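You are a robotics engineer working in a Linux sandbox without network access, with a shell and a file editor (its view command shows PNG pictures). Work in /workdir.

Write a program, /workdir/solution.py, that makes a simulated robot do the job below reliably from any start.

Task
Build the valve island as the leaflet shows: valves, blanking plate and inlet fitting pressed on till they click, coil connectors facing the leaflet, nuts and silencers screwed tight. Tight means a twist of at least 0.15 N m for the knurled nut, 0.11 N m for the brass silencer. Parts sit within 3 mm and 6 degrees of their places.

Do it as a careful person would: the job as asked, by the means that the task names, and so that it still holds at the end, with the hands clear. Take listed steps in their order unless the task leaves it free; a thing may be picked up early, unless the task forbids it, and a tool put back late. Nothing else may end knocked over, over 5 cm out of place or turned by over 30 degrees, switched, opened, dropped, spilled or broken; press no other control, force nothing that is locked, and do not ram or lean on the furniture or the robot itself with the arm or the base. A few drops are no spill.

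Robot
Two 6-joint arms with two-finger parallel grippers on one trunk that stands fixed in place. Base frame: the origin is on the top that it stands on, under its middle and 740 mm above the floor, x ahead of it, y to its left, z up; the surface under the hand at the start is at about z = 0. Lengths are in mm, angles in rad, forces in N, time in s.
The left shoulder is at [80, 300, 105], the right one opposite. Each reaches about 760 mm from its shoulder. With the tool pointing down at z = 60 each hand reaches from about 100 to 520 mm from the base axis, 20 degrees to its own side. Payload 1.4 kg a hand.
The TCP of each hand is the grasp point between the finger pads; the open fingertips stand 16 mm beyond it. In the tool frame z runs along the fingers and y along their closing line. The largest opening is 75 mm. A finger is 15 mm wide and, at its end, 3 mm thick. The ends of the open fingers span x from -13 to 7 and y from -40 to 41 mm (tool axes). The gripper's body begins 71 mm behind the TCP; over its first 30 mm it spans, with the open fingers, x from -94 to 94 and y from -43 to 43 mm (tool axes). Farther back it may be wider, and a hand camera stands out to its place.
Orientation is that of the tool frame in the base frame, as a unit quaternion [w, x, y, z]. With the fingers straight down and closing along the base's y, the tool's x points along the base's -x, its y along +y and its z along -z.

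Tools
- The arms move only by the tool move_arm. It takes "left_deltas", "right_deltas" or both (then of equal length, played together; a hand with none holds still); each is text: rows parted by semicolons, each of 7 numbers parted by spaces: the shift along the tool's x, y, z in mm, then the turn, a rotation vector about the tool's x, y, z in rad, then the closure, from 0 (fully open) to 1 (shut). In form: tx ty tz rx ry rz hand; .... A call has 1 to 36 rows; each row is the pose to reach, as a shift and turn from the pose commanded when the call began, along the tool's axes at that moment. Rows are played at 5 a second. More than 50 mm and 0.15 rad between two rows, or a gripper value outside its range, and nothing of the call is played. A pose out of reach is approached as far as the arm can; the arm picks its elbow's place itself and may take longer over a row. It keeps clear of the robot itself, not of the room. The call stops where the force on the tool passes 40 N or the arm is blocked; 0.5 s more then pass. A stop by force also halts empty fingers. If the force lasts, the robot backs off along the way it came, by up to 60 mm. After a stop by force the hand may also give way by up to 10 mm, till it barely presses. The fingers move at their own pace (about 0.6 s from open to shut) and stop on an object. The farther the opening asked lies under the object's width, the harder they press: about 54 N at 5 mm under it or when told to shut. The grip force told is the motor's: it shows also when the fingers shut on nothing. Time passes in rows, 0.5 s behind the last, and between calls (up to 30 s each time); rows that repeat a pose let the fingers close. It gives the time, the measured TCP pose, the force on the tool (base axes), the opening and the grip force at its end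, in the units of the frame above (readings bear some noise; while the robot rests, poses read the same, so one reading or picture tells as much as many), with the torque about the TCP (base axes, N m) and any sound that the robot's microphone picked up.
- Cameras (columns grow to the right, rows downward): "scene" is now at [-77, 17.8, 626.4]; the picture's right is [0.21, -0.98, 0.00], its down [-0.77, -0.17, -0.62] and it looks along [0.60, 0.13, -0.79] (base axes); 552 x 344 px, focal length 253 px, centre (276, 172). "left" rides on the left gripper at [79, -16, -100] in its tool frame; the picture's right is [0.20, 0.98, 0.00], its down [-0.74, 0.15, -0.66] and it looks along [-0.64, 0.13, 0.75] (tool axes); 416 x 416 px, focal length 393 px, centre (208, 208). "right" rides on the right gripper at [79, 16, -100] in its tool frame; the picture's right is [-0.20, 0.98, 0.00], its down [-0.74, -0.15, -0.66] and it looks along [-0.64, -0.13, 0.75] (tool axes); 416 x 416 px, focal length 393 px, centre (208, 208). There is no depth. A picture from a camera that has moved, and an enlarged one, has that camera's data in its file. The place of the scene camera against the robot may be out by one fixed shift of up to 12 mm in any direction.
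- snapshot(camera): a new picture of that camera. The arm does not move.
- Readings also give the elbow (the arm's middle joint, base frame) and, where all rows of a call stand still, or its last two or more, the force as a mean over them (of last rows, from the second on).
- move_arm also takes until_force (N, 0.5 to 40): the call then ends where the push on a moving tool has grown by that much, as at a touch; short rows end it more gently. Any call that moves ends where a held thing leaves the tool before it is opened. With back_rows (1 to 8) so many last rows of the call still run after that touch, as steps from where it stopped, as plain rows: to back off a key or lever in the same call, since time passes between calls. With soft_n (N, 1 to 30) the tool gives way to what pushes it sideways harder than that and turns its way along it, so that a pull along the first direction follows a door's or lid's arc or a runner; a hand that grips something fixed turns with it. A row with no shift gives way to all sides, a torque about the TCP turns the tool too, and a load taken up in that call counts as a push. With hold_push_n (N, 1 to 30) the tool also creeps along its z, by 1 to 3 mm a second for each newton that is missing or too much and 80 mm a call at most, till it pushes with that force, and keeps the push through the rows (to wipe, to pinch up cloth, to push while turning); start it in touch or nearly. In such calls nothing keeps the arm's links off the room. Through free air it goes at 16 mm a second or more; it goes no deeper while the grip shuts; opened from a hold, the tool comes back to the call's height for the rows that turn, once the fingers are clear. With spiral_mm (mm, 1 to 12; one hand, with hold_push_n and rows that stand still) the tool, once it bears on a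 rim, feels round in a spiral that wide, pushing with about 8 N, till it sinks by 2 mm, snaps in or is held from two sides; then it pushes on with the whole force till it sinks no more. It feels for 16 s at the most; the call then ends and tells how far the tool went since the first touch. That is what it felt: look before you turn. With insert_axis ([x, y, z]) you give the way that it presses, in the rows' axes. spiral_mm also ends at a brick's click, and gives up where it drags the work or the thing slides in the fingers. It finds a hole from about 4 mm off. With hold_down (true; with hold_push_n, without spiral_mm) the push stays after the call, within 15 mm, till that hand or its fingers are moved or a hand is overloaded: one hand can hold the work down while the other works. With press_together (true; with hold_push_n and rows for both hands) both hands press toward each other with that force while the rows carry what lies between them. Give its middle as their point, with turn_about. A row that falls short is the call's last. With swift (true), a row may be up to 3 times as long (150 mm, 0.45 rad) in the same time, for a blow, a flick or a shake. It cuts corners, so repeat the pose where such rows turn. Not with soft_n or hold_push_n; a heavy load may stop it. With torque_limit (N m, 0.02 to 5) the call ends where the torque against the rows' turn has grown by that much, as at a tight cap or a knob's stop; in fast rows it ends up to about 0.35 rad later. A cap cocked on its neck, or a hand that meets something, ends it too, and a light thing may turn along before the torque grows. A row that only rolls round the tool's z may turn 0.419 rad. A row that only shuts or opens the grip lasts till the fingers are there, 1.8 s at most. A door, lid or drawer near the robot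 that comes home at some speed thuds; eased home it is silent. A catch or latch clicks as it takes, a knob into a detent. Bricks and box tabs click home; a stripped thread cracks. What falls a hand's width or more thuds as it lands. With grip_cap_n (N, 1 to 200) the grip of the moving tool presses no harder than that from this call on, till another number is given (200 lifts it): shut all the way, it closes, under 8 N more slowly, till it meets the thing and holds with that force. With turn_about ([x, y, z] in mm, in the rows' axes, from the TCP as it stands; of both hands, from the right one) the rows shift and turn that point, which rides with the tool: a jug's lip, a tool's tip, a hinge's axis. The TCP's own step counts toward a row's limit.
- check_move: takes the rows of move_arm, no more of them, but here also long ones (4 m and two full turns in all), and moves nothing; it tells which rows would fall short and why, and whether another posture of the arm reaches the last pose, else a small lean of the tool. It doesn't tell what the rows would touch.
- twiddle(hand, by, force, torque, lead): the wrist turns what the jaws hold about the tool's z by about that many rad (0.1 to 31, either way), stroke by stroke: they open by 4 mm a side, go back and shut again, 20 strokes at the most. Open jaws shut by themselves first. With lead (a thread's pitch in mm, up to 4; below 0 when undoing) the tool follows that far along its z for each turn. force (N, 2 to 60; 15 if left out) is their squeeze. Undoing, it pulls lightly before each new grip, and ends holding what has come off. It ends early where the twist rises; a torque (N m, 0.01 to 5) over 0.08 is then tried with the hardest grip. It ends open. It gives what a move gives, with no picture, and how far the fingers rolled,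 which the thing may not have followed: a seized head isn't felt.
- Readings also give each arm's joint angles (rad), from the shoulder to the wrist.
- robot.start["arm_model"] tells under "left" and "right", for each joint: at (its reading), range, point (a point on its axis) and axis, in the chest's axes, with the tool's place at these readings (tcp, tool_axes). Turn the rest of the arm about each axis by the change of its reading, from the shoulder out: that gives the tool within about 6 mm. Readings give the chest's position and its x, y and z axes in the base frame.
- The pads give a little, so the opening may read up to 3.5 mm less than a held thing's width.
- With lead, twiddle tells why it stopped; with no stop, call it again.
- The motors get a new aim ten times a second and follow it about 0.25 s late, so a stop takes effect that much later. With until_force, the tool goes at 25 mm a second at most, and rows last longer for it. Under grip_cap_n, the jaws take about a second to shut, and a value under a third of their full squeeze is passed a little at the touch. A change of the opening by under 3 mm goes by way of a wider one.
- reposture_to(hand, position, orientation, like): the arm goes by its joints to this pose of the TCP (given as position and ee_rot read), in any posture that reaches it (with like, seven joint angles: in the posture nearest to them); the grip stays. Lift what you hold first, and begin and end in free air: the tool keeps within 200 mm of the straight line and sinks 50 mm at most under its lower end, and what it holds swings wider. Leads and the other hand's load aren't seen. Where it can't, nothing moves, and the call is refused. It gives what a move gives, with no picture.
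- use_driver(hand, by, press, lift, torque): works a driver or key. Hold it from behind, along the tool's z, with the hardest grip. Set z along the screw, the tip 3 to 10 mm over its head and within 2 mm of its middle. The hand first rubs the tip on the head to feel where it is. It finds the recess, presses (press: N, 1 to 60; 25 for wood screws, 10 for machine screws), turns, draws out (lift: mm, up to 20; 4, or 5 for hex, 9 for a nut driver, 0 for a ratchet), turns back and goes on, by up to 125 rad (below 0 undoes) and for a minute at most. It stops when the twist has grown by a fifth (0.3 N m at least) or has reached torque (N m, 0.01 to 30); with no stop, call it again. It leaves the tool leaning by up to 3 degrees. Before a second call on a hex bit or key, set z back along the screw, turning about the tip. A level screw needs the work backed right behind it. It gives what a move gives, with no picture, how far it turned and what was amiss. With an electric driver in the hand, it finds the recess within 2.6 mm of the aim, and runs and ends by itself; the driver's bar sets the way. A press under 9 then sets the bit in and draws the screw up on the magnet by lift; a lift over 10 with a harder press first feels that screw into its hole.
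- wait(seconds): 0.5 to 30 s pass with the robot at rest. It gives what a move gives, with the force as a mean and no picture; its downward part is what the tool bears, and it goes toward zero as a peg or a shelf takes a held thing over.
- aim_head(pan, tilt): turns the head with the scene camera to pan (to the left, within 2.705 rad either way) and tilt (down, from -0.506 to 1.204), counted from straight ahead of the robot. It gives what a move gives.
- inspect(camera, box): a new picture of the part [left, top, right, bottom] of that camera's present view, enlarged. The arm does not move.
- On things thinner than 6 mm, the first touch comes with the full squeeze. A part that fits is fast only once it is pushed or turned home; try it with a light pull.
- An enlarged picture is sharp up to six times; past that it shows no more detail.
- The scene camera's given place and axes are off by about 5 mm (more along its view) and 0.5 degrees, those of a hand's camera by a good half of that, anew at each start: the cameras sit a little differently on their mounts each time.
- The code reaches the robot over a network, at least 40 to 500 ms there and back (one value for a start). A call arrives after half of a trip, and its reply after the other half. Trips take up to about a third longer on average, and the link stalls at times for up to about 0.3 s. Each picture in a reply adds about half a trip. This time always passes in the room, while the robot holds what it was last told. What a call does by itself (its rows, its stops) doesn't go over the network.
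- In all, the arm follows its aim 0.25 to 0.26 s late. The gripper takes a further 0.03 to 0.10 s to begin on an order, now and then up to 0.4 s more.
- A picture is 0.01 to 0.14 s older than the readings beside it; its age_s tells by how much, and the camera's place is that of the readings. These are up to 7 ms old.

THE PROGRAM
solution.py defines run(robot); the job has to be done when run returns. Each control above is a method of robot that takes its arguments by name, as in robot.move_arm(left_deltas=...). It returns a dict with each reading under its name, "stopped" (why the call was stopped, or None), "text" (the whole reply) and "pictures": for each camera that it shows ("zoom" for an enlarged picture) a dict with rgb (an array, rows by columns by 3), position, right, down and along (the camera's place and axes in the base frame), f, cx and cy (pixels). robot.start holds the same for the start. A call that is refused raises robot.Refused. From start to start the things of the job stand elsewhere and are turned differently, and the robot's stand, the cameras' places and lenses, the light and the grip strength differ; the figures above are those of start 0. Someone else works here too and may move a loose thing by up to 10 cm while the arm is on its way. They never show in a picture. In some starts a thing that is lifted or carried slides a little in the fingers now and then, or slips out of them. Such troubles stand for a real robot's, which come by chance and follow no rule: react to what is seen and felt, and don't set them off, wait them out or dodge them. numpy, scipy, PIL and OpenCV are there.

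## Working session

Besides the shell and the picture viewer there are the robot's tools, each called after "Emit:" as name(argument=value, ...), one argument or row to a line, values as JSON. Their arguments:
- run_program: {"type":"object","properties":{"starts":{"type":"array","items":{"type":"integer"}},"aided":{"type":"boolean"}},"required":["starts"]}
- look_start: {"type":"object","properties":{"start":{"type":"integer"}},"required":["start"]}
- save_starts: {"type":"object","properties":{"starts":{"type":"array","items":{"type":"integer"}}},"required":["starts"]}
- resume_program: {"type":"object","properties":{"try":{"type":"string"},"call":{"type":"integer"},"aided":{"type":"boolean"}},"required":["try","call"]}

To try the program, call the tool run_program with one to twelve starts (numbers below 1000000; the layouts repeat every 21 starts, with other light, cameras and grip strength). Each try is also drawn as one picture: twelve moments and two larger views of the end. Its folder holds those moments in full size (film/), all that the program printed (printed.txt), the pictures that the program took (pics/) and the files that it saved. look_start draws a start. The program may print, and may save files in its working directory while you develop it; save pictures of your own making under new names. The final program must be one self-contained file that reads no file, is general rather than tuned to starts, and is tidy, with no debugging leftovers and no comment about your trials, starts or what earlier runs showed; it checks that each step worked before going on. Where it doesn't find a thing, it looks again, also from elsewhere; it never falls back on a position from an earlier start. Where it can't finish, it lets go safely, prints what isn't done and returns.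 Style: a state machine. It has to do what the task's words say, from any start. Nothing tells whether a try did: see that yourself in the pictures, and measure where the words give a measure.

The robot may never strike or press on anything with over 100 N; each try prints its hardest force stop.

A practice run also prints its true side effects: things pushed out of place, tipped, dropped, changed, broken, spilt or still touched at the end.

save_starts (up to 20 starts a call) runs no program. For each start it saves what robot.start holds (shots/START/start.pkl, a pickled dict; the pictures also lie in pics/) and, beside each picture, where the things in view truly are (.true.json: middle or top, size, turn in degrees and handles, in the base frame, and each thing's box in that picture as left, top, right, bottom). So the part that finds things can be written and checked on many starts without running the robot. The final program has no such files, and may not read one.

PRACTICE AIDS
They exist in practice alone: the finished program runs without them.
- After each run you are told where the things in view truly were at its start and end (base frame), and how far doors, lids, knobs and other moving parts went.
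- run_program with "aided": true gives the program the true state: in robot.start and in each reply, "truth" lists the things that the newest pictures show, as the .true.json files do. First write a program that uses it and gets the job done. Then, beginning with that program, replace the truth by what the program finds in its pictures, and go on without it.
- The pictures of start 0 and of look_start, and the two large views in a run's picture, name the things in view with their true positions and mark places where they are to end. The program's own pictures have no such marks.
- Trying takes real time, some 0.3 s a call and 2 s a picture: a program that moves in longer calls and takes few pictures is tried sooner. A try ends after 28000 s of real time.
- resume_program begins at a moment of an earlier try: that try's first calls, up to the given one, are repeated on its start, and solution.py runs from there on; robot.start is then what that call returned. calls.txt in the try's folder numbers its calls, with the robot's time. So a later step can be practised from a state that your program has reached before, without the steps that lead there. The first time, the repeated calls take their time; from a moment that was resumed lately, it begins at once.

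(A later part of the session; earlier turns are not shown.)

```bash
cd /workdir && cat src/k_job.py
```

```text
# ----------------------------------------------------------------------------------------------------------
# The job
# ----------------------------------------------------------------------------------------------------------

State = enum.Enum("State", "FIND_MANIFOLD READ_LEAFLET SURVEY CALIBRATE CHOOSE SEARCH PEER EXAMINE FETCH PUSH "
                           "SET_DOWN INSERT SEAT VERIFY PRESS ALIGN SCREW RECOVER FINISH")

# So many states may pass without one more part done; trouble counts as several.
PATIENCE, TROUBLE_COSTS = 220, 8

# Besides a step that fails, a picture without what is sought in it can leave a fit with nothing to reckon on.
MISHAPS = (Trouble, ValueError, IndexError, cv2.error)


class Job:
    """Each state is the method of its name, and gives the next state. Trouble in any of them leads to RECOVER."""

    def __init__(self, robot):
        self.robot, self.head = robot, Head(robot)
        self.world = World([Arm(robot, side) for side in ("left", "right")])
        self.worker = Worker(self.world.arms[0], self.world)
        self.slot = self.part = self.move = self.pushed = None
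        self.searches, self.peers_left, self.most_done, self.patience = 0, 0, 0, PATIENCE

    @property
    def arm(self):
        return self.worker.arm

    def run(self, state=State.FIND_MANIFOLD):
        while state:
            checkpoint(self, state)
            try:
                state = getattr(self, state.name.lower())()
                self.patience -= 1
            except (*MISHAPS, self.robot.Refused) as trouble:
                trace("TROUBLE", _why())
                print(f"Trouble in {state.name}: {trouble}")
                state = State.RECOVER
                self.patience -= TROUBLE_COSTS
            done = sum(slot.done for slot in self.world.slots)
            if done > self.most_done:
                self.most_done, self.patience = done, PATIENCE
            if state and self.patience <= -4 * TROUBLE_COSTS * bool(self.arm.load):
                state = State.FINISH

    # Keeping the arms out of the way

    def park(self, arm, posture=None):
        goal = arm.home if posture is None else posture
        if np.abs(arm.q - goal).max() > 5 * DEG:
            Worker(arm, self.world).travel(goal)

    def employ(self, arm):
        """Parks the other arm. True if this one is ready for work, False if it has yet to be calibrated."""
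        if arm is not self.arm:
            self.park(self.arm)
            self.worker = Worker(arm, self.world)
        return arm.calibrated

    # Getting to know the workplace

    def find_manifold(self):
        world, head = self.world, self.head
        pictures = itertools.chain([head.whole], (head.face(np.array([350, y, 0])) for y in (0, 250, -250)))
        rough = next((T for T in map(spot_manifold, pictures) if T is not None), None)
        if rough is not None:
            world.arms.sort(key=lambda arm: norm(arm.foot - rough[:3, 3]))
            world.arms[0].home = world.arms[0].swung_out
        for arm in world.arms:
            arm.anchor()
            arm.play([np.r_[arm.q[0], arm.home[1:]], arm.home])
        if rough is None:
            raise Trouble("no manifold in sight")
        head.face(rough[:3, 3])
        picture = head.picture(apply(rough, MANIFOLD.corners), 40)
        M = fit_manifold(picture, rough)
        if M is None:
            raise Trouble("the manifold can't be made out")
        head.table, head.correction = table_colour(picture, M), shift(z=-M[2, 3])
        world.M = pose(rz(yaw_of(M)), M[:3, 3] * [1, 1, 0])
        world.fixtures = [(MANIFOLD, world.M, 4), (MANIFOLD_BASE, world.M, 4)]
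        rack = find_rack(head.picture(apply(world.M, rectangle(-200, 200, 70, 170, 20)), 30), world.M)
        if rack is not None:
            world.fixtures.append((RACK, rack, 4))
        self.worker = Worker(world.arms[0], world)
        return State.READ_LEAFLET

    def read_leaflet(self):
        world = self.world
        for posture, margin in ((self.arm.swung_out, 50), (self.arm.swung_out, 120), (self.arm.drawn_in, 80)):
            self.park(self.arm, posture)
            picture = self.head.picture(apply(world.M, box(-250, 250, 220, 400, 0, 265).corners[[0, 1, 6, 7]]), margin)
            sheet = find_leaflet(picture, world.M)
            order = sheet is not None and read_order(self.head.picture(apply(sheet, [147, 65, 0]), 70), sheet)
            trace("leaflet", sheet is not None, order)
            if order:
                world.fixtures.append((EASEL, pose(rz(yaw_of(sheet)), sheet[:3, 3] * [1, 1, 0]), 8))
                world.slots = island_slots(order)
                return State.SURVEY
        raise Trouble("the leaflet can't be read")

    def scan_table(self, near, enough):
        """Goes with the head camera over what it has not seen of the table, from a point outward, till enough() holds."""
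        world = self.world
        tiles = [apply(world.M, rectangle(x - 100, x + 100, y - 100, y + 100, 20))
                 for x in range(-600, 601, 200) for y in (-200, 0, 200)]
        for tile in sorted(tiles, key=lambda t: norm(t.mean(0) - near)):
            if not enough() and (world.likely[norm(world.cells() - tile.mean(0)) < 130] > 0.5).sum() > 2:
                world.notice(self.head, self.head.picture(tile, 45), tile.mean(0), 112)

    def survey(self):
        self.scan_table(apply(self.world.M, [-2000, 0, 0]), lambda: False)
        self.world.forget_surplus()
        return State.CALIBRATE

    def calibrate(self):
        """Has the hand look at the manifold from several postures; this also shows what lies behind it."""
        world, worker, arm = self.world, self.worker, self.arm
        worker.set_opening(FULL_OPENING)
        views = [(apply(world.M, [x, 20, DECK]), roll * DEG) for x, roll in ((-130, 0), (130, 0), (0, 50), (0, -50))]
        for posture in (arm.q, arm.home, arm.drawn_in):
            if arm.mount_support < 0.72:
                self.park(arm, posture)
                arm.find_fingers()
                trace("fingers", d6(offset(arm.mount, arm.told_mount)))
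        for target, roll in sorted(views[:2], key=lambda view: norm(view[0] - arm.foot)) + views[2:]:
            worker.travel(plan_view(world, arm, target, roll=roll))
            worker.sight(20 if arm.sightings else 32)
            if arm.sightings and world.missing():
                world.notice(arm, arm.picture(), target, 110)
        arm.calibrated = len(arm.sightings) >= 3
        trace("errors", arm.errors[:6] / DEG, arm.errors[6:9], arm.errors[9:] / DEG)
        if not arm.calibrated:
            raise Trouble(f"the {arm.side} hand doesn't find the manifold")
        return State.PEER if self.searches else State.SEARCH

    def last_seen(self):
        return self.world.M[:3, 3] if self.part is None else self.part.middle

    def search(self):
        """Looks for missing parts with the head, the arm out of the way now here and now there."""
        world, main = self.world, self.world.arms[0]
        if self.searches:
            world.grow_stale()
        self.employ(main)
        for posture in (main.stretched, main.swung_out, main.drawn_in) if self.searches else (main.drawn_in,):
            if world.missing():
                with contextlib.suppress(NoWay):
                    self.park(main, posture)
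                self.scan_table(self.last_seen(), lambda: not world.missing())
        self.searches, self.peers_left = self.searches + 1, 20 if self.searches else 10
        return State.PEER

    def peer(self):
        """Looks for missing parts with a hand: at a doubtful find, or at one of the places that the head could not see."""
        world = self.world
        if not world.missing():
            return State.CHOOSE
        if not self.peers_left:
            if self.slot and not any(p.kind == self.slot.kind for p in world.loose):
                self.patience -= 4 * TROUBLE_COSTS
                raise Trouble(f"no {self.slot.kind} is to be found")
            return State.CHOOSE
        find = next((p for p in world.doubtful() if not any(map(p.overlaps, world.not_found))), None)
        point = find.middle if find else world.hiding_place(self.last_seen())
        trace("peer", world.missing(), point, apply(inv(world.M), point))
        if not self.employ(self.arm_for(point)):
            return State.CALIBRATE
        self.peers_left -= not find
        world.looked_at(point)
        viewer, picture = self.view_of(point, find)
        found = world.notice(viewer, picture, point, 110, find)
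        if find and not any(p.overlaps(find) and p.quality > CERTAIN for p in found):
            world.not_found.append(find)
        show("peer", picture, [(p.shape, p.T) for p in world.loose])
        lost = world.astray & set(world.missing())
        if lost and viewer is self.arm and world.cluttered(point):
            self.worker.look_round(point, lost)
        return State.PEER

    # Deciding

    def choose(self):
        """Picks the next part of the leaflet's present step, nearest first, and the way to handle it."""
        world = self.world
        world.heed_clicks(self.arm)
        world.forget_surplus()
        waiting = [s for s in world.slots if not s.done]
        if not waiting:
            return State.FINISH
        self.slot, self.pushed = min(waiting, key=lambda s: (s.step, not s.filled)), None
        if self.slot.filled:
            return State.VERIFY
        pairs = [(p, s) for p in world.loose for s in waiting if p.kind == s.kind and not s.filled]
        pairs.sort(key=lambda pair: norm(pair[0].middle - world.arms[0].foot))
        due = [(p, s) for p, s in pairs if s.step == self.slot.step]
        if not due:
            return State.SEARCH
        in_the_way = [(p, s) for p, s in pairs if any(0 < norm(p.middle - other.middle) < 120 for other, _ in due)]
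        choices = itertools.chain((self.bring_out(p, s) for p, s in pairs if not p.spaced),
                                  (self.take_on(p, s, aside=False) for p, s in due),
                                  (self.push_on(p) for p in dict(due)),
                                  (self.take_on(p, s, aside=True) for p, s in dict(in_the_way).items()))
        state = next(filter(None, choices), None)
        if state is None:
            due[0][0].checked = False
            raise Trouble(f"the {due[0][0].kind} can't be got at")
        return state

    def bring_out(self, part, slot):
        """The state that begins to bring a part into the open while it can still be got at; None if there is no need."""
        world = self.world
        coming = [(s.shape, world.M @ s.seat, 4) for s in world.slots
                  if not s.filled and s.step <= slot.step and s is not slot]
        move = plan_move(world, part, slot, True, coming)
        state = None
        if move is None or move.play < 2.8 or gap([(part.shape, part.T)], [(MANIFOLD, world.M)]) < 12:
            trace("hemmed in", part.kind, part.middle)
            state = self.take_on(part, slot, slot.step > self.slot.step, 2.8 if move else 0) or self.push_on(part)
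        part.spaced = state is None
        return state

    def take_on(self, part, slot, aside, play=0):
        """The state that begins to move this part, or None if it can't be gripped with so much play."""
        self.part = part
        if not part.checked:
            return State.EXAMINE
        self.move = plan_move(self.world, part, slot, aside)
        if self.move is None or self.move.play < play:
            return None
        self.slot = slot
        return State.FETCH if self.employ(self.move.arm) else State.CALIBRATE

    def push_on(self, part):
        """The state that begins to push or rake this part to where it can be gripped, or None."""
        world = self.world
        arms = sorted(world.arms, key=lambda a: abs(norm(part.middle - a.foot) - 380))
        for arm in arms:
            if plan_push(arm, part, world.in_the_way_of(arm, part)):
                self.pushed = part
                return State.PUSH if self.employ(arm) else State.CALIBRATE
        arm = arms[0]
        raking = norm(part.middle - arm.foot) > 600 and plan_rake(world, arm, part)
        if not raking:
            return None
        (self.part, self.move), self.pushed = raking, part
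        if not self.part.checked:
            return State.EXAMINE
        return State.FETCH if self.employ(arm) else State.CALIBRATE

    def arm_for(self, point):
        """The arm that is best placed to look at a point."""
        return min(self.world.arms, key=lambda a: abs(norm(point - a.foot) - 330) - 150 * (a is self.arm))

    def view_of(self, point, part=None):
        """The hand, or where that can't see the point the head, and its picture of the point."""
        try:
            self.worker.face(point, part=part)
            return self.arm, self.arm.picture()
        except NoWay:
            self.park(self.arm, self.arm.drawn_in if abs(bearing(self.arm, point)) > 1 else None)
            return self.head, self.head.picture(point, 130)

    def examine(self):
        """Looks at the part from close by, which tells how it lies and whether it is still there."""
        world, part = self.world, self.part
        if not self.employ(self.arm_for(part.middle)):
            return State.CALIBRATE
        if part.stray:
            world.loose.remove(part)
            if self.worker.look_closely(part):
                return State.CHOOSE
        viewer, picture = self.view_of(part.middle, part)
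        found = [p for p in world.notice(viewer, picture, part.middle, 120, part) if p.kind == part.kind]
        show("examine", picture, [(p.shape, p.T) for p in world.loose])
        trace("examine", part.kind, [(p.quality, d6(offset(p.T, part.T))) for p in found])
        near = [p for p in found if norm(p.middle - part.middle) < 45]
        for p in near:
            p.checked, p.spaced = True, part.spaced
        unclear = all(p.quality < PLAIN for p in near) if near else part.kind in world.missing()
        if unclear and part.kind in world.astray and viewer is self.arm and world.cluttered(part.middle):
            if self.worker.look_round(part.middle, [part.kind]):
                return State.CHOOSE
        if not any(map(part.overlaps, found)):
            world.not_found.append(part)
        return State.SEARCH if part.kind in world.missing() and not found else State.CHOOSE

    # Handling a loose part

    def push(self):
        """Pushes or rakes a part over the table, with the closed fingers or with the long part that they hold."""
        world, worker, arm, part = self.world, self.worker, self.arm, self.pushed
        obstacles = world.obstacles(part, arm) + ([(arm.load.shape, self.move.target, 3)] if arm.load else [])

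        def plan():
            held = (self.move.width, [(arm.load.shape, arm.load.T)]) if arm.load else ()
            found = plan_push(arm, part, obstacles, *held) or plan_push(arm, part, obstacles, *held, margin=0.0)
            if found is None:
                raise Trouble(f"the {part.kind} can't be pushed")
            return found

        part.checked, top = False, apply(part.T, part.shape.corners)[:, 2].max()
        if not arm.load:
            worker.set_opening(0)
        first = plan()
        worker.approach(first.tool, top + 12 - apply(first.tool, first.contact)[2])
        worker.locate(part, 16)
        push = plan()
        if apart(push.tool, first.tool) > 25:
            worker.approach(push.tool, top + 12 - apply(push.tool, push.contact)[2])
        trace("push", part.kind, math.acos(-push.tool[2, 2]) / DEG, arm.postures(push.tool)[0] / DEG, push.step, push.riding)
        for over in (16, 4) if push.riding else (16, 0):
            hover = arm.above(push.tool, [over])[0]
            worker.move(arm.line(arm.tool, arm.true_pose(hover), 4))
            arm.settle(arm.true_pose(hover), push.contact, 1.5, 2.5, 3 * DEG)
        if push.riding:
            arm.dip(8, push.contact)
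        miss = apply(arm.tool, push.contact) - apply(push.tool, push.contact)
        trace("touch", miss)
        path = arm.line(arm.tool, shift(*push.step + miss * UP) @ push.tool, 5)
        worker.move([arm.pushing(q, 3 * push.riding, push.contact) for q in [arm.q, *path]])
        trace("pushed along", apply(arm.tool, push.contact) - apply(push.tool, push.contact))
        part.T = shift(*push.step) @ part.T
        worker.rise(top + 15)
        return State.SET_DOWN if arm.load else State.CHOOSE

    def fetch(self):
        world, worker, arm, part, move = self.world, self.worker, self.arm, self.part, self.move

        def hand():
            return (spun_like(part.T, move.source) if part.kind in ROUND else part.T) @ move.grip

        opening, play = best_opening(arm, hand(), move.width, world.obstacles(part, arm))
        trace("fetch", arm.side, part.kind, "tilt", math.asin(hand()[2, 0]) / DEG, "width", move.width, opening, play, move.final)
        for tool in (hand(), move.target @ move.grip):
            if not worker.may_take(tool):
                world.barred_poses[arm.side].append(tool)
                return State.CHOOSE
        world.failed_poses.append(hand())
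        part.checked = False
        worker.set_opening(opening)
        over = max(hand()[2, 3], apply(part.T, part.shape.corners)[:, 2].max()) + 22 - hand()[2, 3]
        worker.approach(hand(), over, along_pads=True)
        worker.locate(part, 14)
        for stage in np.arange(min(over, 24), 0, -12 if play > 5 else -6):
            high = arm.true_pose(arm.above(hand(), [stage], along_pads=True)[0])
            worker.move(arm.line(arm.tool, high, 6))
            arm.settle(high, TIP, max(0.6, play / 4), 3.0, 2 * DEG)
            if stage == 12:
                worker.locate(part, 4)
        worker.move(arm.line(arm.tool, shift(z=1) @ hand(), 4))
        arm.settle(hand(), PAD, 1.0, 1.2, 1.2 * DEG)
        trace("at grip", d6(offset(arm.tool, hand())))
        if apart(arm.tool, hand()) > 10:
            raise Trouble(f"the fingers don't get round the {part.kind}")
        held = inv(arm.tool) @ part.T
        arm.grip([0])
        if not -4 < arm.width - move.width < (5 if part.kind in HEXAGONAL else 3):
            raise Trouble(f"the fingers did not close on the {part.kind}")
        world.loose.remove(part)
        planned = inv(hand()) @ part.T
        arm.load = Part(part.kind, nudge(planned, offset(held, planned) * [1, 0, 1, 0, 1, 0]), part.score, part.quality)
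        worker.rise(45 if part.stray else 25)
        worker.measure_load()
        if part.stray or norm(arm.load.middle - apply(planned, part.shape.centre)) < 13:
            world.failed_poses.pop()
        else:
            move.call_off()
        return State.PUSH if self.pushed else State.INSERT if move.final else State.SET_DOWN

    def hand_at_target(self):
        """The tool's pose that brings the load, as it now sits in the fingers, to the move's target."""
        held = self.arm.load.T
        return self.move.target @ inv(spun_like(held, inv(self.move.grip)) if self.part.kind in ROUND else held)

    def set_down(self):
        """Puts the load on the table; if it has turned in the fingers, the hand makes up for that as far as it can."""
        world, worker, arm, part = self.world, self.worker, self.arm, self.part
        planned, level = self.move.target @ self.move.grip, lowest([(part.shape, self.move.target)])

        def hand():
            for share in (1, 0.6, 0.3, 0):
                tool = nudge(planned, share * offset(self.hand_at_target(), planned))
                tool = shift(z=level - lowest([(part.shape, tool @ arm.load.T)])) @ tool
                q, room = arm.postures(shift(z=3) @ tool)
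                if room > DEG and off_the_table(tool) and clearance(arm, q, world.obstacles(arm), arm.width + 4, 1) > 0:
                    break
            return tool

        worker.approach(hand(), 14)
        with contextlib.suppress(Trouble):
            worker.measure_load()
        worker.move(arm.line(arm.tool, shift(z=2) @ hand(), 4))
        for _ in range(3):
            before = arm.tool[2, 3]
            arm.dip(5, PAD)
            if before - arm.tool[2, 3] < 2.5:
                break
        T = arm.tool @ arm.load.T
        trace("set down", d6(offset(arm.tool, hand())))
        part.T, part.spaced = shift(z=-lowest([(part.shape, T)])) @ T, True
        worker.let_go(world.obstacles(arm))
        world.loose.append(part)
        return State.EXAMINE

    # Building

    def insert(self):
        """Carries the part over its place and gets it onto its pins or stem, or into its hole."""
        worker, arm, slot = self.worker, self.arm, self.slot
        if clearance(arm, arm.solve(self.hand_at_target()), self.world.obstacles(arm), arm.width + 3, 1) < 0:
            raise Trouble(f"the {slot} has turned in the fingers")
        worker.approach(self.hand_at_target(), slot.meets_at - slot.rests_at + 12)
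        worker.sight(12)
        ahead, depths = unit((arm.tool @ arm.mount)[:3, 2] * [1, 1, 0]), {}

        # A nut sinks only a little, so a shallow dip counts only once the places before and behind it are no deeper.
        for tries, spot in enumerate(((0, 0), (-1, 0), (1, 0), None, (0, 1), (0, -1), (-2, 0), (2, 0))):
            along, across = spot = spot or max(depths, key=depths.get)
            depths[spot] = worker.enter(slot, slot.catch * (along * ahead + across * np.cross(UP, ahead)))
            if slot.fast or depths[spot] > 0.8 * (slot.kind == "nut" and tries < 3):
                return State.SEAT
            arm.dip(worker.height_over(slot) - slot.meets_at - 5, arm.load.T[:3, 3])
        raise Trouble(f"the {slot} does not go in")

    def seat(self):
        """Takes the part down to its place and pushes it home, or gives it its first turn."""
        world, worker, arm, slot = self.world, self.worker, self.arm, self.slot
        foot = arm.load.T[:3, 3]
        if slot.thread:
            arm.push(STARTING_PUSH, foot)
            centre, obstacles = (arm.tool @ arm.load.T)[:3, 3], world.obstacles(arm)
            tools = [about(rz(-a * DEG), centre) @ arm.tool for a in np.arange(0, 181, 7.5)]
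            postures, room = arm.postures(np.array(tools))
            clear = [r > DEG and clearance(arm, q, obstacles, arm.width + 8, 3) >= 2 for q, r in zip(postures, room)]
            tools = tools[:1 + np.cumprod(clear[1:]).sum()]
            worker.stroke(tools, 1, STARTING_PUSH)
            trace("first stroke", len(tools) * 7.5, worker.height_over(slot))
        elif not slot.fast and not slot.snapped:
            worker.move(arm.line(arm.tool, worker.hand_for(shift(z=-1) @ worker.local @ slot.seat), 3))
            trace("down", d6(offset(arm.tool @ arm.load.T, worker.local @ slot.seat)), arm.clicks)
            worker.bear_down(slot, foot)
            slot.fast |= not slot.clicks
            trace("pushed", d6(offset(arm.tool @ arm.load.T, worker.local @ slot.seat)), arm.clicks)
        worker.let_go(world.obstacles(arm))
        world.heed_clicks(arm, slot)
        slot.filled = True
        if slot.kind == "nut":
            slot.under.done = False
        return State.CHOOSE

    def verify(self):
        """Looks at a part on the island: is it there, and does it have to be pressed, screwed or turned straight?"""
        world, slot = self.world, self.slot
        self.employ(world.arms[0])
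        miss = self.worker.miss_of(slot)
        felt = slot.fast if slot.thread else slot.snapped or any(s.under is slot and s.filled for s in world.slots)
        if miss is None and not felt:
            slot.filled = slot.fast = False
            self.part = Part(slot.kind, world.M @ slot.seat, 0, 1)
            world.loose.append(self.part)
            raise Trouble(f"the {slot} is not in its place")
        miss = np.zeros(6) if miss is None else miss
        slot.standing = miss[2]
        if slot.fast and slot.mendings < 2 and (slot.standing > 2.5 or slot.kind == "coil" and abs(miss[5]) > 3 * DEG):
            slot.fast, slot.mendings = False, slot.mendings + 1
        if not slot.fast:
            return State.SCREW if slot.thread else State.PRESS if slot.clicks else State.ALIGN
        slot.done = True
        return State.CHOOSE

    def press(self):
        """Presses on top of a part that may not have clicked. One that sits in its place and stays silent is home."""
        world, worker, arm, slot = self.world, self.worker, self.arm, self.slot
        tool, contact, opening = plan_press(world, arm, slot, worker.local @ slot.seat)
        standing, had_snapped, slot.snapped = np.clip(slot.standing, 0, slot.meets_at), slot.snapped, False
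        worker.set_opening(opening)
        worker.approach(tool, standing + 8)
        arm.settle(shift(z=standing + 3) @ tool, contact, 0.8, 1.5, 1.5 * DEG)
        arm.dip(5, contact)
        worker.bear_down(slot, contact)
        trace("pressed", apply(arm.tool, contact) - apply(tool, contact), slot.fast)
        worker.rise(55 if slot.kind in VALVE_COLOURS else 20)
        world.heed_clicks(arm, slot)
        if not slot.snapped and standing < 2.5:
            world.suspect(slot.or_else)
            slot.fast, slot.snapped, slot.or_else = had_snapped, True, []
        return State.VERIFY

    def align(self):
        """Closes the fingers square on a coil that has turned or stuck on its stem, and takes it down."""
        worker, arm, slot = self.worker, self.arm, self.slot
        tool, contact, opening = plan_press(self.world, arm, slot, worker.local @ slot.seat)
        worker.set_opening(opening)
        worker.approach(tool, 48)
        for over in (36, 24, 12, np.clip(slot.standing, 0, 8)):
            hover = arm.true_pose(arm.above(tool, [over])[0])
            worker.move(arm.line(arm.tool, hover, 4))
            arm.settle(hover, contact, 1.0, 2.5, 1 * DEG)
        arm.grip([0, 0], 15)
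        arm.push(3, contact)
        arm.grip([arm.width + 3.5, arm.width + 3.5, opening])
        worker.rise(50)
        slot.fast = True
        return State.CHOOSE

    def screw(self):
        """Turns the part stroke by stroke till it gets stiff, and holds in a fresh grip against the twist asked for."""
        world, worker, arm, slot = self.world, self.worker, self.arm, self.slot
        thread, opening = slot.thread, HOLDS[slot.kind][0][2] + 13
        standing = float(np.clip(slot.standing, 0, thread.length))
        centre = apply(worker.local @ slot.seat, (thread.grip_height + standing) * UP)
        stack = [s for s in world.slots if s.seat[0, 3] == slot.seat[0, 3]]
        tools = plan_strokes(arm, centre, standing, opening, world.obstacles(arm, *stack))
        advance = thread.pitch * (len(tools) - 1) * 7.5 / 360
        trace("strokes", len(tools) * 7.5 - 7.5, math.acos(-tools[0][2, 2]) / DEG)
        worker.set_opening(opening)
        worker.approach(tools[0], 26)
        worker.move(arm.above(tools[0], (20, 15, 10, 5, 1)))
        sunk, stiff = 0.0, []
        for _ in range(int((thread.length + 5) / advance) + 4):
            arm.settle(shift(z=-sunk) @ tools[0], PAD, 2.5, 2.0, 4 * DEG)
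            sink = 0.0 if stiff else min(advance, standing - sunk)
            starting, ending = standing - sunk > thread.length - 0.6 and not stiff, standing - sunk - sink < 1
            twist = worker.stroke(shift(z=-sunk) @ tools[:6 if stiff else None], sink, STARTING_PUSH * starting,
                                  8 if ending else 30)
            trace("stroke", twist, arm.width, d6(offset(arm.tool @ shift(*PAD), shift(z=-sunk - sink) @ tools[-1] @ shift(*PAD))))
            if abs(arm.width + 13 - opening) > 4:
                raise Trouble(f"the fingers did not close on the {slot}")
            sunk, stiff = sunk + sink, stiff + [twist] if twist > STIFF else []
            slot.fast = len(stiff) > 1 and max(stiff) >= thread.tight + (FREE_TWIST if len(stiff) < 3 else 0)
            if slot.fast:
                arm.grip([opening])
                worker.rise(32)
                return State.CHOOSE
            worker.swing_back(shift(z=-sunk) @ tools, opening)
        raise Trouble(f"the {slot} does not get tight")

    # Trouble, and the end

    def recover(self):
        """Takes the hand up and away from whatever went wrong. A load gets one more try, and is then put back."""
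        world, worker, arm, move = self.world, self.worker, self.arm, self.move
        arm.anchor()
        if not world.slots:
            return State.FIND_MANIFOLD
        if arm.load and arm.width > EMPTY:
            move.troubles += 1
            if move.troubles == 2:
                world.failed_poses.append(move.target @ move.grip)
                move.call_off()
            worker.rise(20)
            return State.INSERT if move.final else State.SET_DOWN
        if self.part:
            world.astray.add(self.part.kind)
        if arm.load:
            T, arm.load = arm.tool @ arm.load.T, None
            self.part.T = shift(z=world.ground(T[:3, 3]) - lowest([(self.part.shape, T)])) @ T
            world.loose.append(self.part)
        if arm.opening == 0 and arm.width > 2:
            arm.grip([arm.width + 10])
        if height(arm, arm.q) < 110:
            worker.rise(min(120 - height(arm, arm.q), 60))
        if not arm.calibrated:
            return State.CALIBRATE
        return State.EXAMINE if self.part in world.loose and not self.part.checked else State.CHOOSE

    def finish(self):
        try:
            if self.arm.load:
                self.worker.let_go(self.world.obstacles(self.arm))
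            self.park(self.arm)
        except (*MISHAPS, self.robot.Refused) as trouble:
            print("The arm could not be parked:", trouble)
        undone = [str(s) for s in self.world.slots if not s.done] if self.world.slots else ["all of it"]
        print("Not done: " + ", ".join(undone) if undone else "The valve island is built.")


def run(robot):
    Job(robot).run()
```

```bash
cd /workdir && cat src/e_arm.py; cat dv.py; cat dall
```

```text
# ----------------------------------------------------------------------------------------------------------
# The arms
# ----------------------------------------------------------------------------------------------------------

UPPER_ARM, FOREARM, FOREARM_BEND, WRIST_LINK = 264.0, math.hypot(245, 60), math.atan2(60, 245), 74.0
SHOULDER_OUT, SHOULDER_UP = 20.0, 105.0
WRIST_TO_TCP = np.array([44.0, 0.0, 166.3])
PAD, TIP = np.array([-2.0, 0.0, 8.0]), np.array([1.0, 0.0, 16.0])
FULL_OPENING, EMPTY = 75.0, 4.0

# What separates the true arm from its motors: six joint offsets, a shift and a tilt of its foot against the head
# camera's view, and the sag of the three pitch joints. The robot's readings are set to be right in one posture.
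ERROR_USUAL = np.r_[0, 0, 0, -2 * DEG, np.zeros(10)]
ERROR_SPREAD = np.r_[np.array([1, 1, 1, 3.5, 2, 3]) * DEG, 9, 9, 5, np.array([0.4, 0.4, 0.4, 0.4, 0.5]) * DEG]
TRUE_POSTURE = np.array([0.0, 0.44, 1.33, 1.38, 0.0, 0.0])

# The joints are springs (N mm per rad) with friction: they stop short of their aim, and a pulse must pass a floor.
STIFFNESS = np.array([80, 80, 80, 10, 10, 10]) * 1000.0
FRICTION_LAG = np.array([0.38, 0.16, 0.88, 0.68, 0.72, 0.74]) * DEG
PULSE_FLOOR, PULSE_GAIN = np.array([1.35, 1.45, 1.4, 1.05, 1.05, 1.18]), np.array([1.6, 1.35, 1.45, 2.1, 2.2, 1.9])


class Trouble(Exception):
    """A step did not work; the state machine decides what to do about it."""


class NoWay(Trouble):
    """No posture or route was found, and nothing has moved."""


def quaternion_matrix(q):
    q = np.asarray(q, float)
    return rot(unit(q[1:]) * 2 * math.atan2(norm(q[1:]), q[0]))


def matrix_quaternion(T):
    v = rotvec(T)
    return [math.cos(norm(v) / 2), *map(float, unit(v) * math.sin(norm(v) / 2))]


def pointing_down(yaw, tilt=0.0):
    """The tool's orientation with its fingers down, their ends swung by tilt toward the heading yaw."""
    return rz(yaw) @ ry(math.pi - tilt)


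class Arm:
    """One arm. Its joints q are: azimuth, shoulder, elbow, wrist pitch, wrist swing and roll, alike on both sides."""

    def __init__(self, robot, side):
        self.robot, self.side = robot, side
        self.sign = -1 if side == "left" else 1
        self.foot = np.r_[robot.start["arm_model"][side]["point"][0][:2], 0.0]
        ranges = np.array(robot.start["arm_model"][side]["range"])[[0, 1, 3, 4, 5, 6]]
        ranges[0], ranges[4] = np.sort(self.sign * ranges[0]), ranges[4] - math.pi / 2
        self.low, self.high = ranges.T
        self.assume(ERROR_USUAL)
        self.sightings, self.mount_support = [], 0.5
        self.opening, self.clicks = FULL_OPENING, []
        self.table, self.load, self.calibrated = None, None, False
        self.note(robot.start)
        self.commanded = self.told
        self.swung_out, self.drawn_in = self.parking(-self.sign * 70 * DEG, 262), self.parking(self.q[0], 142)
        self.home, self.stretched = self.drawn_in, np.array([-self.sign * 110, 30, 62, 68, 0, 0]) * DEG
        self.mount = self.told_mount = inv(self.told) @ Picture(robot.start["pictures"][side]).camera

    # Kinematics

    def link_poses(self, q):
        """The upper arm at the shoulder, the forearm at the elbow, the wrist and the tool, for one posture or many."""
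        azimuth, shoulder, elbow, pitch, swing, roll = np.transpose(q)
        turn, hand = rz(azimuth), rx(swing) @ rz(roll)
        upper = pose(turn @ ry(shoulder), self.foot + turn @ [SHOULDER_OUT, 0, SHOULDER_UP])
        fore = upper @ pose(ry(elbow), (0, 0, UPPER_ARM))
        wrist = fore @ pose(ry(pitch), (-FOREARM * math.sin(FOREARM_BEND), 0, FOREARM * math.cos(FOREARM_BEND)))
        return upper, fore, wrist, wrist @ pose(hand, hand @ WRIST_TO_TCP + WRIST_LINK * UP)

    def tool_pose(self, q):
        return self.link_poses(q)[3]

    def joints_for(self, T, least_bend=0.0):
        """The inverse of tool_pose, for one pose or many; where one is out of reach, the arm stretches toward it."""
        x, y, z = (T[..., :3, 3] - T[..., :3, :3] @ WRIST_TO_TCP - self.foot).T
        radius, rows = np.hypot(x, y), np.swapaxes(T.T, 0, 1)
        ahead, aside = (x * rows[0] + y * rows[1]) / radius, (x * rows[1] - y * rows[0]) / radius
        pitch = np.arctan2(ahead[2], rows[2, 2]) % (2 * math.pi)
        out, up = radius - SHOULDER_OUT - WRIST_LINK * np.sin(pitch), z - SHOULDER_UP - WRIST_LINK * np.cos(pitch)
        cosine = (out * out + up * up - UPPER_ARM ** 2 - FOREARM ** 2) / (2 * UPPER_ARM * FOREARM)
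        bend = np.arccos(np.clip(cosine, -1, math.cos(least_bend)))
        shoulder = np.arctan2(out, up) - np.arctan2(FOREARM * np.sin(bend), UPPER_ARM + FOREARM * np.cos(bend))
        elbow = bend + FOREARM_BEND
        return np.array([np.arctan2(y, x), shoulder, elbow, pitch - shoulder - elbow,
                         -np.arcsin(np.clip(aside[2], -1, 1)), np.arctan2(aside[0], aside[1])]).T

    @staticmethod
    def joint_errors(q, errors):
        levers = np.sin(np.cumsum(q[..., 1:4], -1) - [0, FOREARM_BEND, 0]) - [0, 1, 0]
        loads = levers @ np.array([[1, 0, 0], [0.5, 1, 0], [0.2, 0.4, 1]])
        return errors[:6] + (errors[11:] * loads) @ np.eye(3, 6, 1)

    def foot_error(self, errors):
        R = rx(errors[9]) @ ry(errors[10])
        return pose(R, self.foot + errors[6:9] - R @ self.foot)

    def reading_bias(self, errors):
        """The shift from the tool's pose as the robot tells it to where the motors alone would put it."""
        q = TRUE_POSTURE
        return shift(*(self.tool_pose(q) - self.tool_pose(q + self.joint_errors(q, errors)))[:3, 3])

    def assume(self, errors):
        """Near the straight arm the readings part from the hand, and the sooner the greater their bias is."""
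        self.errors, self.bias, self.stand = errors, self.reading_bias(errors), self.foot_error(errors)
        self.low[2] = FOREARM_BEND + math.hypot(10 * DEG, math.sqrt(norm(self.bias[:3, 3]) / 200))

    def true_pose(self, q):
        return self.stand @ self.tool_pose(q + self.joint_errors(q, self.errors))

    def reckoned(self, q):
        """The joints as the robot reckons them; it is these that it keeps within their ranges and off itself."""
        return self.joints_for(inv(self.bias) @ self.tool_pose(q))

    def within_range(self, T, margin):
        """The poses nearest to these at which all joints keep a margin to their ends."""
        low, high = self.low + margin, self.high - margin
        return self.tool_pose(self.joints_for(T, low[2] - FOREARM_BEND).clip(low, high))

    def rooms(self, q):
        """How far each joint is from its ends; the elbow needs more room toward the straight arm."""
        both = np.array([q + self.joint_errors(q, self.errors), self.reckoned(q)])
        return np.minimum((both - self.low) / [1, 1, 4, 1, 1, 1], self.high - both).min(0)

    def postures(self, T):
        """The joints that truly bring the tool to one pose or many, and the least room that they have to their ends."""
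        true = self.joints_for(inv(self.stand) @ T)
        q = true - self.joint_errors(true - self.errors[:6], self.errors)
        return q, self.rooms(q).min(-1)

    def solve(self, T, margin=DEG):
        q, room = self.postures(T)
        if np.min(room) < margin:
            raise Trouble("a pose is out of reach")
        return q

    def above(self, T, heights, along_pads=False):
        """Postures so far over the pose T; the tool leans where it has to, and backs off the arm's base."""
        out = (T[:3, 3] - self.foot) * [1, 1, 0]
        leaning = np.array([nudge(T, np.r_[0, 0, 0, np.cross(unit(out), UP) * lean * DEG]) for lean in range(45)])
        way = UP + np.clip((150 - norm(out)) / 50, 0, 1) * unit(out)
        way -= T[:3, 1] * (way @ T[:3, 1]) * along_pads
        options = (self.postures(shift(*way * height) @ leaning) for height in heights)
        return [q[np.argmax(np.minimum(room, 2.5 * DEG))] for q, room in options]

    def parking(self, azimuth, radius):
        return self.joints_for(pose(pointing_down(azimuth), self.foot + rz(azimuth) @ [radius, 0, 140]))

    def shapes_at(self, poses, opening):
        hand = (finger_shape(round(opening)), GRIPPER, CAMERAS[self.side])
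        return [(shape, poses[3]) for shape in hand] + list(zip(LINKS, poses))[::-1]

    def body(self, q, opening):
        """The shapes of the fingers, the gripper, the camera, the wrist, the forearm and the upper arm."""
        return self.shapes_at(self.stand @ np.array(self.link_poses(q + self.joint_errors(q, self.errors))), opening)

    def self_gap(self, q, arms):
        """How far, as the robot reckons it, the hand keeps off the pole, the arm's own base and the other arm, parked."""
        body = self.shapes_at(self.link_poses(self.reckoned(q)), 40)
        robot = [(POLE, pose()), body[5]] + [(FOOT, shift(*arm.foot)) for arm in arms]
        robot += [link for arm in arms if arm is not self for link in arm.body(arm.home, arm.width)]
        return gap(body[:4], robot, 45)

    def jacobian(self, q, point=(0, 0, 0)):
        """Shift of a point of the tool, and turn of the tool, for each joint."""
        at = shift(*point)
        here = self.true_pose(q) @ at
        return np.array([offset(T, here) for T in self.true_pose(q + 1e-5 * np.eye(6)) @ at]).T / 1e-5

    @property
    def q(self):
        return self.joints_for(self.bias @ self.told)

    @property
    def aim(self):
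        return self.joints_for(self.bias @ self.commanded)

    @property
    def tool(self):
        return self.true_pose(self.q)

    def learn(self, tool, spread):
        """Takes in where the camera says that the tool truly is, and fits the arm's errors to all such sightings."""
        spread = spread + np.diag(np.array([0.8, 0.8, 0.8, 0.004, 0.004, 0.004]) ** 2)
        others = [s for s in self.sightings if apart(s[0], self.told, 200) > 30]
        self.sightings = others[:4] + others[4:][-12:] + [(self.told, tool, np.linalg.inv(np.linalg.cholesky(spread)))]
        told, seen, whitening = zip(*self.sightings)

        def misses(scaled):
            errors = ERROR_USUAL + scaled * ERROR_SPREAD
            q = self.joints_for(self.reading_bias(errors) @ told)
            expected = self.foot_error(errors) @ self.tool_pose(q + self.joint_errors(q, errors))
            return np.array([white @ offset(a, b) for white, a, b in zip(whitening, seen, expected)])

        scaled = (self.errors - ERROR_USUAL) / ERROR_SPREAD
        for turn in range(3):
            miss = misses(scaled)
            trust = 1 / np.sqrt(1 + (norm(miss) / 6) ** 2) if turn else np.ones(len(miss))
            J = np.array([((misses(scaled + d) - miss) * trust[:, None]).ravel() / 1e-4
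                          for d in 1e-4 * np.eye(len(scaled))]).T
            scaled = scaled - np.linalg.solve(J.T @ J + np.eye(len(scaled)),
                                              J.T @ (miss * trust[:, None]).ravel() + scaled)
        self.assume(ERROR_USUAL + scaled * ERROR_SPREAD)

    # Readings and pictures

    def note(self, reply):
        self.told = pose(quaternion_matrix(reply[self.side + "_ee_rot"]), reply[self.side + "_position"])
        self.width, self.moment = reply[self.side + "_gripper_width"], np.array(reply[self.side + "_moment"])
        self.text, self.stopped = reply["text"], reply["stopped"]
        self.listen(reply)

    def listen(self, reply):
        """Notes where the hand was when a catch was heard to take hold (snap) or to let go (pop)."""
        sounds = re.findall(r"snap|pop", " ".join(re.findall(r"heard:.*", reply["text"])))
        self.clicks += [(apply(self.tool, PAD), sound) for sound in sorted(sounds, reverse=True)]

    def picture(self, points=None, margin=0.0):
        """A picture of the hand's camera once it has stopped swaying, enlarged round these points if any are given."""
        for _ in range(4):
            if points is None:
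                reply = self.robot.snapshot(camera=self.side)
            else:
                whole = Picture(self.robot.start["pictures"][self.side], self.tool @ self.mount)
                reply = self.robot.inspect(camera=self.side, box=zoom_box(whole, points, margin))
            picture = Picture(reply["pictures"][self.side if points is None else "zoom"])
            self.listen(reply)
            before, self.told = self.told, picture.camera @ inv(self.told_mount)
            picture.camera = self.tool @ self.mount
            if apart(before, self.told, 200) < 3:
                break
            trace("swaying", apart(before, self.told, 200))
            self.note(self.robot.wait(seconds=0.5))
        return picture

    def covers(self, margin=1.0):
        """The fingers, the gripper and the load, as things that hide edges from the hand's camera."""
        load = [(self.load.shape, self.tool @ self.load.T, margin)] if self.load else []
        return [(finger_shape(round(self.width, 1)), self.tool, margin), (GRIPPER, self.tool, margin)] + load

    def find_fingers(self):
        """Finds the camera's true place on the hand from the open fingertips."""
        tool, outline = self.tool, fingertip_outline(self.width)
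        tips = apply(tool, [[0, side * self.width / 2, 6] for side in (-1, 1)])
        pictures, fits = [self.picture(tip, 18) for tip in tips], []
        for tip, picture in zip(tips, pictures):
            slid = apply(search(outline, tool, picture, tip, 11, grain=0.5) @ inv(tool), tip) - tip
            fits.append(fit_edges(outline, shift(*slid) @ tool, pictures, [4, 4, 4, 1e-5, 1e-5, 1e-5], reach=4, rounds=7))
        fit = max(fits, key=lambda f: f.support)
        trace("finger fit", [f.support for f in fits])
        show("finger0", pictures[0], [(outline, fit.T)])
        show("finger1", pictures[1], [(outline, fit.T)])
        if fit.support > self.mount_support:
            self.mount, self.mount_support = inv(fit.T) @ tool @ self.mount, fit.support

    # Moving

    def anchor(self):
        """Makes the pose that the arm stands in the commanded one, so that the next rows start from a known pose."""
        T = self.within_range(self.told, DEG)
        try:
            self.note(self.robot.reposture_to(hand=self.side, position=T[:3, 3].tolist(),
                                              orientation=matrix_quaternion(T)))
            self.commanded = T
        except self.robot.Refused:
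            if self.stopped or "out of reach" in self.text:
                self.commanded = self.told

    def rows(self, poses, openings):
        """The text that commands these poses; a turn runs on past half a circle, rather than jump to the other side."""
        rows, turn = [], np.zeros(3)
        for D, opening in zip(inv(self.commanded) @ poses, openings):
            turns = rotvec(D) - np.outer([0, 2 * math.pi], unit(rotvec(D)))
            turn = turns[norm(turns - turn).argmin()]
            rows.append(" ".join(f"{v:.6f}" for v in (*D[:3, 3], *turn, 1 - opening / FULL_OPENING)))
        return "; ".join(rows)

    def in_steps(self, path, pace=1):
        """The poses to command for a row of postures, with as many put between as the length of a row asks for."""
        steps = [self.commanded]
        for a, b in zip([self.aim, *path], path):
            n, excess = 0, 2.0
            while excess > 1:
                n = max(n + 1, int(n * excess))
                poses = self.within_range(inv(self.bias) @ self.tool_pose(np.linspace(a, b, n + 1)), 0.004)
                moves = np.array([offset(B, A) for A, B in zip(poses, poses[1:])])
                excess = max(norm(moves[:, :3]).max() / 42, norm(moves[:, 3:]).max() / 0.13) / pace
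            steps += list(poses[1:])
        return np.array(steps[1:])

    def play(self, path, opening=None, pace=1.0, pressing=False, **options):
        """Commands a row of joint postures, with what it takes to bear the load. False if the arm fell short."""
        if self.load:
            path = [self.pushing(q, -WEIGHTS[self.load.kind], self.load.middle) for q in path]
        if pace > 1:
            options["swift"] = True
        steps = self.in_steps(path, pace)
        wanted = np.atleast_1d(self.opening if opening is None else opening).clip(0, FULL_OPENING)
        openings = np.r_[wanted, np.full(len(steps) - len(wanted), wanted[-1])]
        for i in range(0, len(steps), 36):
            rows = self.rows(steps[i:i + 36], openings[i:i + 36])
            self.note(self.robot.move_arm(**{self.side + "_deltas": rows}, **options))
            self.commanded, self.opening = steps[i:i + 36][-1], float(openings[i:i + 36][-1])
            if self.load and self.width < EMPTY:
                raise Trouble(f"the {self.load.kind} has slipped out")
            if self.stopped and "blocked" not in self.stopped and not pressing:
                raise Trouble(f"the {self.side} arm was stopped: {self.stopped}")
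            if self.stopped or "out of reach" in self.text:
                self.anchor()
                return False
        return True

    def permits(self, path, last=36):
        """Whether the robot, which keeps the arm off itself, would play so many last rows of a path in full."""
        steps = self.in_steps(path, 2.5)
        if len(steps) > 36:
            steps = np.concatenate([steps[np.linspace(0, len(steps) - 11, 26).astype(int)], steps[-10:]])
        reply = self.robot.check_move(**{self.side + "_deltas": self.rows(steps, [self.opening] * len(steps))})
        short = re.search(r"fall short: row [\d, ]*?(\d+) \(", reply["text"])
        return not short or int(short[1]) <= len(steps) - last

    @staticmethod
    def lag(q, ways):
        """How far friction holds each joint back when it moves these ways; it grows with the weight on the joint."""
        upper, fore, hand = np.sin(np.cumsum(q[1:4]) - [0, FOREARM_BEND, 0])
        weight = np.abs([0, upper + 0.7 * fore + 0.15 * hand, 1, hand, 0, 0])
        return ways * (FRICTION_LAG + weight * ([0, 1.02, 0, 0.2, 0, 0] - ways * [0, 0.22, 0.1, 0.15, 0, 0]) * DEG)

    def settle(self, T, point=(0, 0, 0), across=0.4, along=2.0, turn=1.0 * DEG):
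        """Brings a point of the tool to where the pose T has it, within so much across and along the way it dips.

        Friction holds a joint against small commands, so it is tapped along by short pulses, and only as many
        joints as the remaining miss needs are moved.
        """
        def excess(d):
            return max(norm(d[:2]), abs(d[2]), norm(d[3:]))

        boost = np.ones(6)
        for _ in range(12):
            q = self.q
            J, measure = self.jacobian(q, point), np.eye(6)
            measure[:2, 2] = -J[:2, 1] / J[2, 1]
            measure /= np.array([across, across, along, turn, turn, turn])[:, None]
            J, miss = measure @ J, measure @ offset(T @ shift(*point), self.tool @ shift(*point))
            if excess(miss) < 1:
                return True
            for joints in ([3, 4], [0, 3], [0, 3, 4, 5], [0, 1, 3, 4, 5], [0, 1, 2, 3, 4, 5]):
                free = np.isin(range(6), joints)
                for _ in range(2):
                    A = J * free
                    step = np.linalg.solve(A.T @ A + np.eye(6) / (6 * DEG) ** 2, A.T @ miss)
                    free &= self.rooms(q + step + self.lag(q, np.sign(step))) > 0
                if excess(miss - J @ step) < 0.75:
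                    break
            step *= min(1.0, 2.5 * DEG / np.abs(step).max()) * (np.abs(step) > 0.03 * DEG)
            lag = self.lag(q, np.sign(step)) * boost
            rows = [lag * PULSE_FLOOR + PULSE_GAIN * step]
            if np.abs(step[:3]).max() > 0.6 * DEG:
                rows = [lag + step * share for share in (0.5, 1, 1)]
            if not step.any() or not self.play(q + [*rows, step]):
                return False
            short = (step - (self.q - q)) * np.sign(step) / (np.abs(step) + 0.1 * DEG)
            boost = (boost + 0.18 * short.clip(-1, 1)).clip(0.6, 1.7)
        return False

    def line(self, start, end, step):
        """Joint postures along the straight way between two true poses of the tool."""
        d = offset(end, start)
        n = int(max(norm(d[:3]) / step, norm(d[3:]) / 0.1)) + 1
        return self.solve(np.array([nudge(start, d * (i + 1) / n) for i in range(n)]), -2 * DEG)

    def follow(self, path, opening=None, pace=1.0):
        """Plays a path with each joint sent ahead by what friction holds it back."""
        ways = np.clip(np.diff([self.q, *path], axis=0) / (0.4 * DEG), -1, 1)
        ahead = [q + 0.9 * self.lag(q, way) for q, way in zip(path, ways)]
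        return self.play(ahead + [ahead[-1], path[-1]], opening, pace)

    def dip(self, depth, point):
        """Lowers a point of the tool by the shoulder alone, which keeps it from drifting sideways; below zero it rises."""
        q, shoulder = self.q, np.eye(6)[1]
        angle = -depth / self.jacobian(q, point)[2, 1]
        lag, shares = self.lag(q, np.sign(angle) * shoulder), np.linspace(0, 1, int(abs(depth) / 2) + 2)[1:]
        self.play([q + lag + shoulder * angle * share for share in shares])

    def pushing(self, q, force, point):
        """The aim with which a point of the tool bears down with this force while the joints stand at q."""
        return q - self.jacobian(q, point)[2] * force / STIFFNESS

    def push(self, force, point):
        aim = self.pushing(self.q, force, point)
        self.play([*np.linspace(self.aim, aim, 4)[1:], aim], pressing=True)

    def grip(self, openings, force=200.0):
        """Moves the fingers through these openings while the joints rest where they are."""
        return self.play([self.q] * len(openings), openings, grip_cap_n=force)


"""offline access to the records of dev runs"""
import os; os.environ['OPENBLAS_NUM_THREADS']='1'
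import glob
for _f in sorted(glob.glob('/workdir/src/*.py'))+['/workdir/devtail.py']: exec(compile(open(_f).read(),_f,'exec'))
np.set_printoptions(precision=2,suppress=True,linewidth=200)
from mont import mont
def trace(*a): print(*map(_fmt,a))
def show(*a): pass
class _R: Refused=KeyError
_S['robot']=_R
def rd(r): return sorted(glob.glob('/workdir/runs/*'+r))[-1]+'/'
def job(r,n): _R.start=pickle.load(open(rd(r)+'start.pkl','rb')); return _load(rd(r)+'c%04d.pkl'%n)[0]
def recf(fn):
    d=_load(fn); d['pic']=Picture({'rgb':cv2.imdecode(d['png'],1),'f':d['f'],'cx':d['middle'][0]+.5,'cy':d['middle'][1]+.5},d['camera']); return d
def rec(r,n): return recf(glob.glob(rd(r)+'r%04d_*'%n)[0])
def overlay(pic,items,covers=(),k=1,gain=1.2):
    im=cv2.resize((pic.rgb[...,::-1]*gain).clip(0,255).astype('u1'),None,fx=k,fy=k,interpolation=cv2.INTER_CUBIC)
    for it in items:
        pts,_=edge_points(it[0],it[1],pic,covers)
        for u in pic.project(apply(it[1],pts)):
            u=(u+.5)*k-.5
            cv2.circle(im,(int(u[0]*16),int(u[1]*16)),10,it[2] if len(it)>2 else (0,255,0),-1,cv2.LINE_AA,4)
    return im
def label(im,t):
    cv2.putText(im,str(t),(3,14),0,.45,(0,0,0),3); cv2.putText(im,str(t),(3,14),0,.45,(0,255,255),1); return im
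import json
def pics(r,a=0,b=10**9):
    """(call, file) of the saved pictures"""
    fs=sorted(glob.glob(rd(r)+'pics/*.png'),key=lambda f:int(os.path.basename(f).split('_')[0])); fs=[f for f in fs if not os.path.basename(f).startswith('000_')]
    ns=[int(l.split()[0]) for l in open(rd(r)+'calls.txt') if re.search(r's (snapshot|inspect)',l)]
    assert len(ns)==len(fs),(len(ns),len(fs))
    return [(n,f) for n,f in zip(ns,fs) if a<=n<=b]
def picdata(f):
    j=json.load(open(f[:-3]+'json')); j['rgb']=cv2.imread(f)[...,::-1]; return j
def pp(d):
    p=Picture({'rgb':cv2.imdecode(d['png'],1),'f':d['f'],'cx':d['middle'][0]+.5,'cy':d['middle'][1]+.5},d['camera']); p.covers=d['covers']; return p
def grid(ims,cols,k=1,fn='tmp/a.png'):
    ims=[cv2.resize(i,None,fx=k,fy=k,interpolation=cv2.INTER_AREA) for i in ims]; ims+=[ims[0]*0]*(-len(ims)%cols)
    cv2.imwrite(fn,np.vstack([np.hstack(ims[i:i+cols]) for i in range(0,len(ims),cols)]))
#!/bin/bash
cd /workdir; printf "%s\n" ${@:-$(seq 0 19)} | xargs -P2 -I{} bash -c "timeout ${TO:-100} ./py dry.py {} 2>&1 | tail -n 4 || echo {} timeout" | sort -n | cut -c1-330
```

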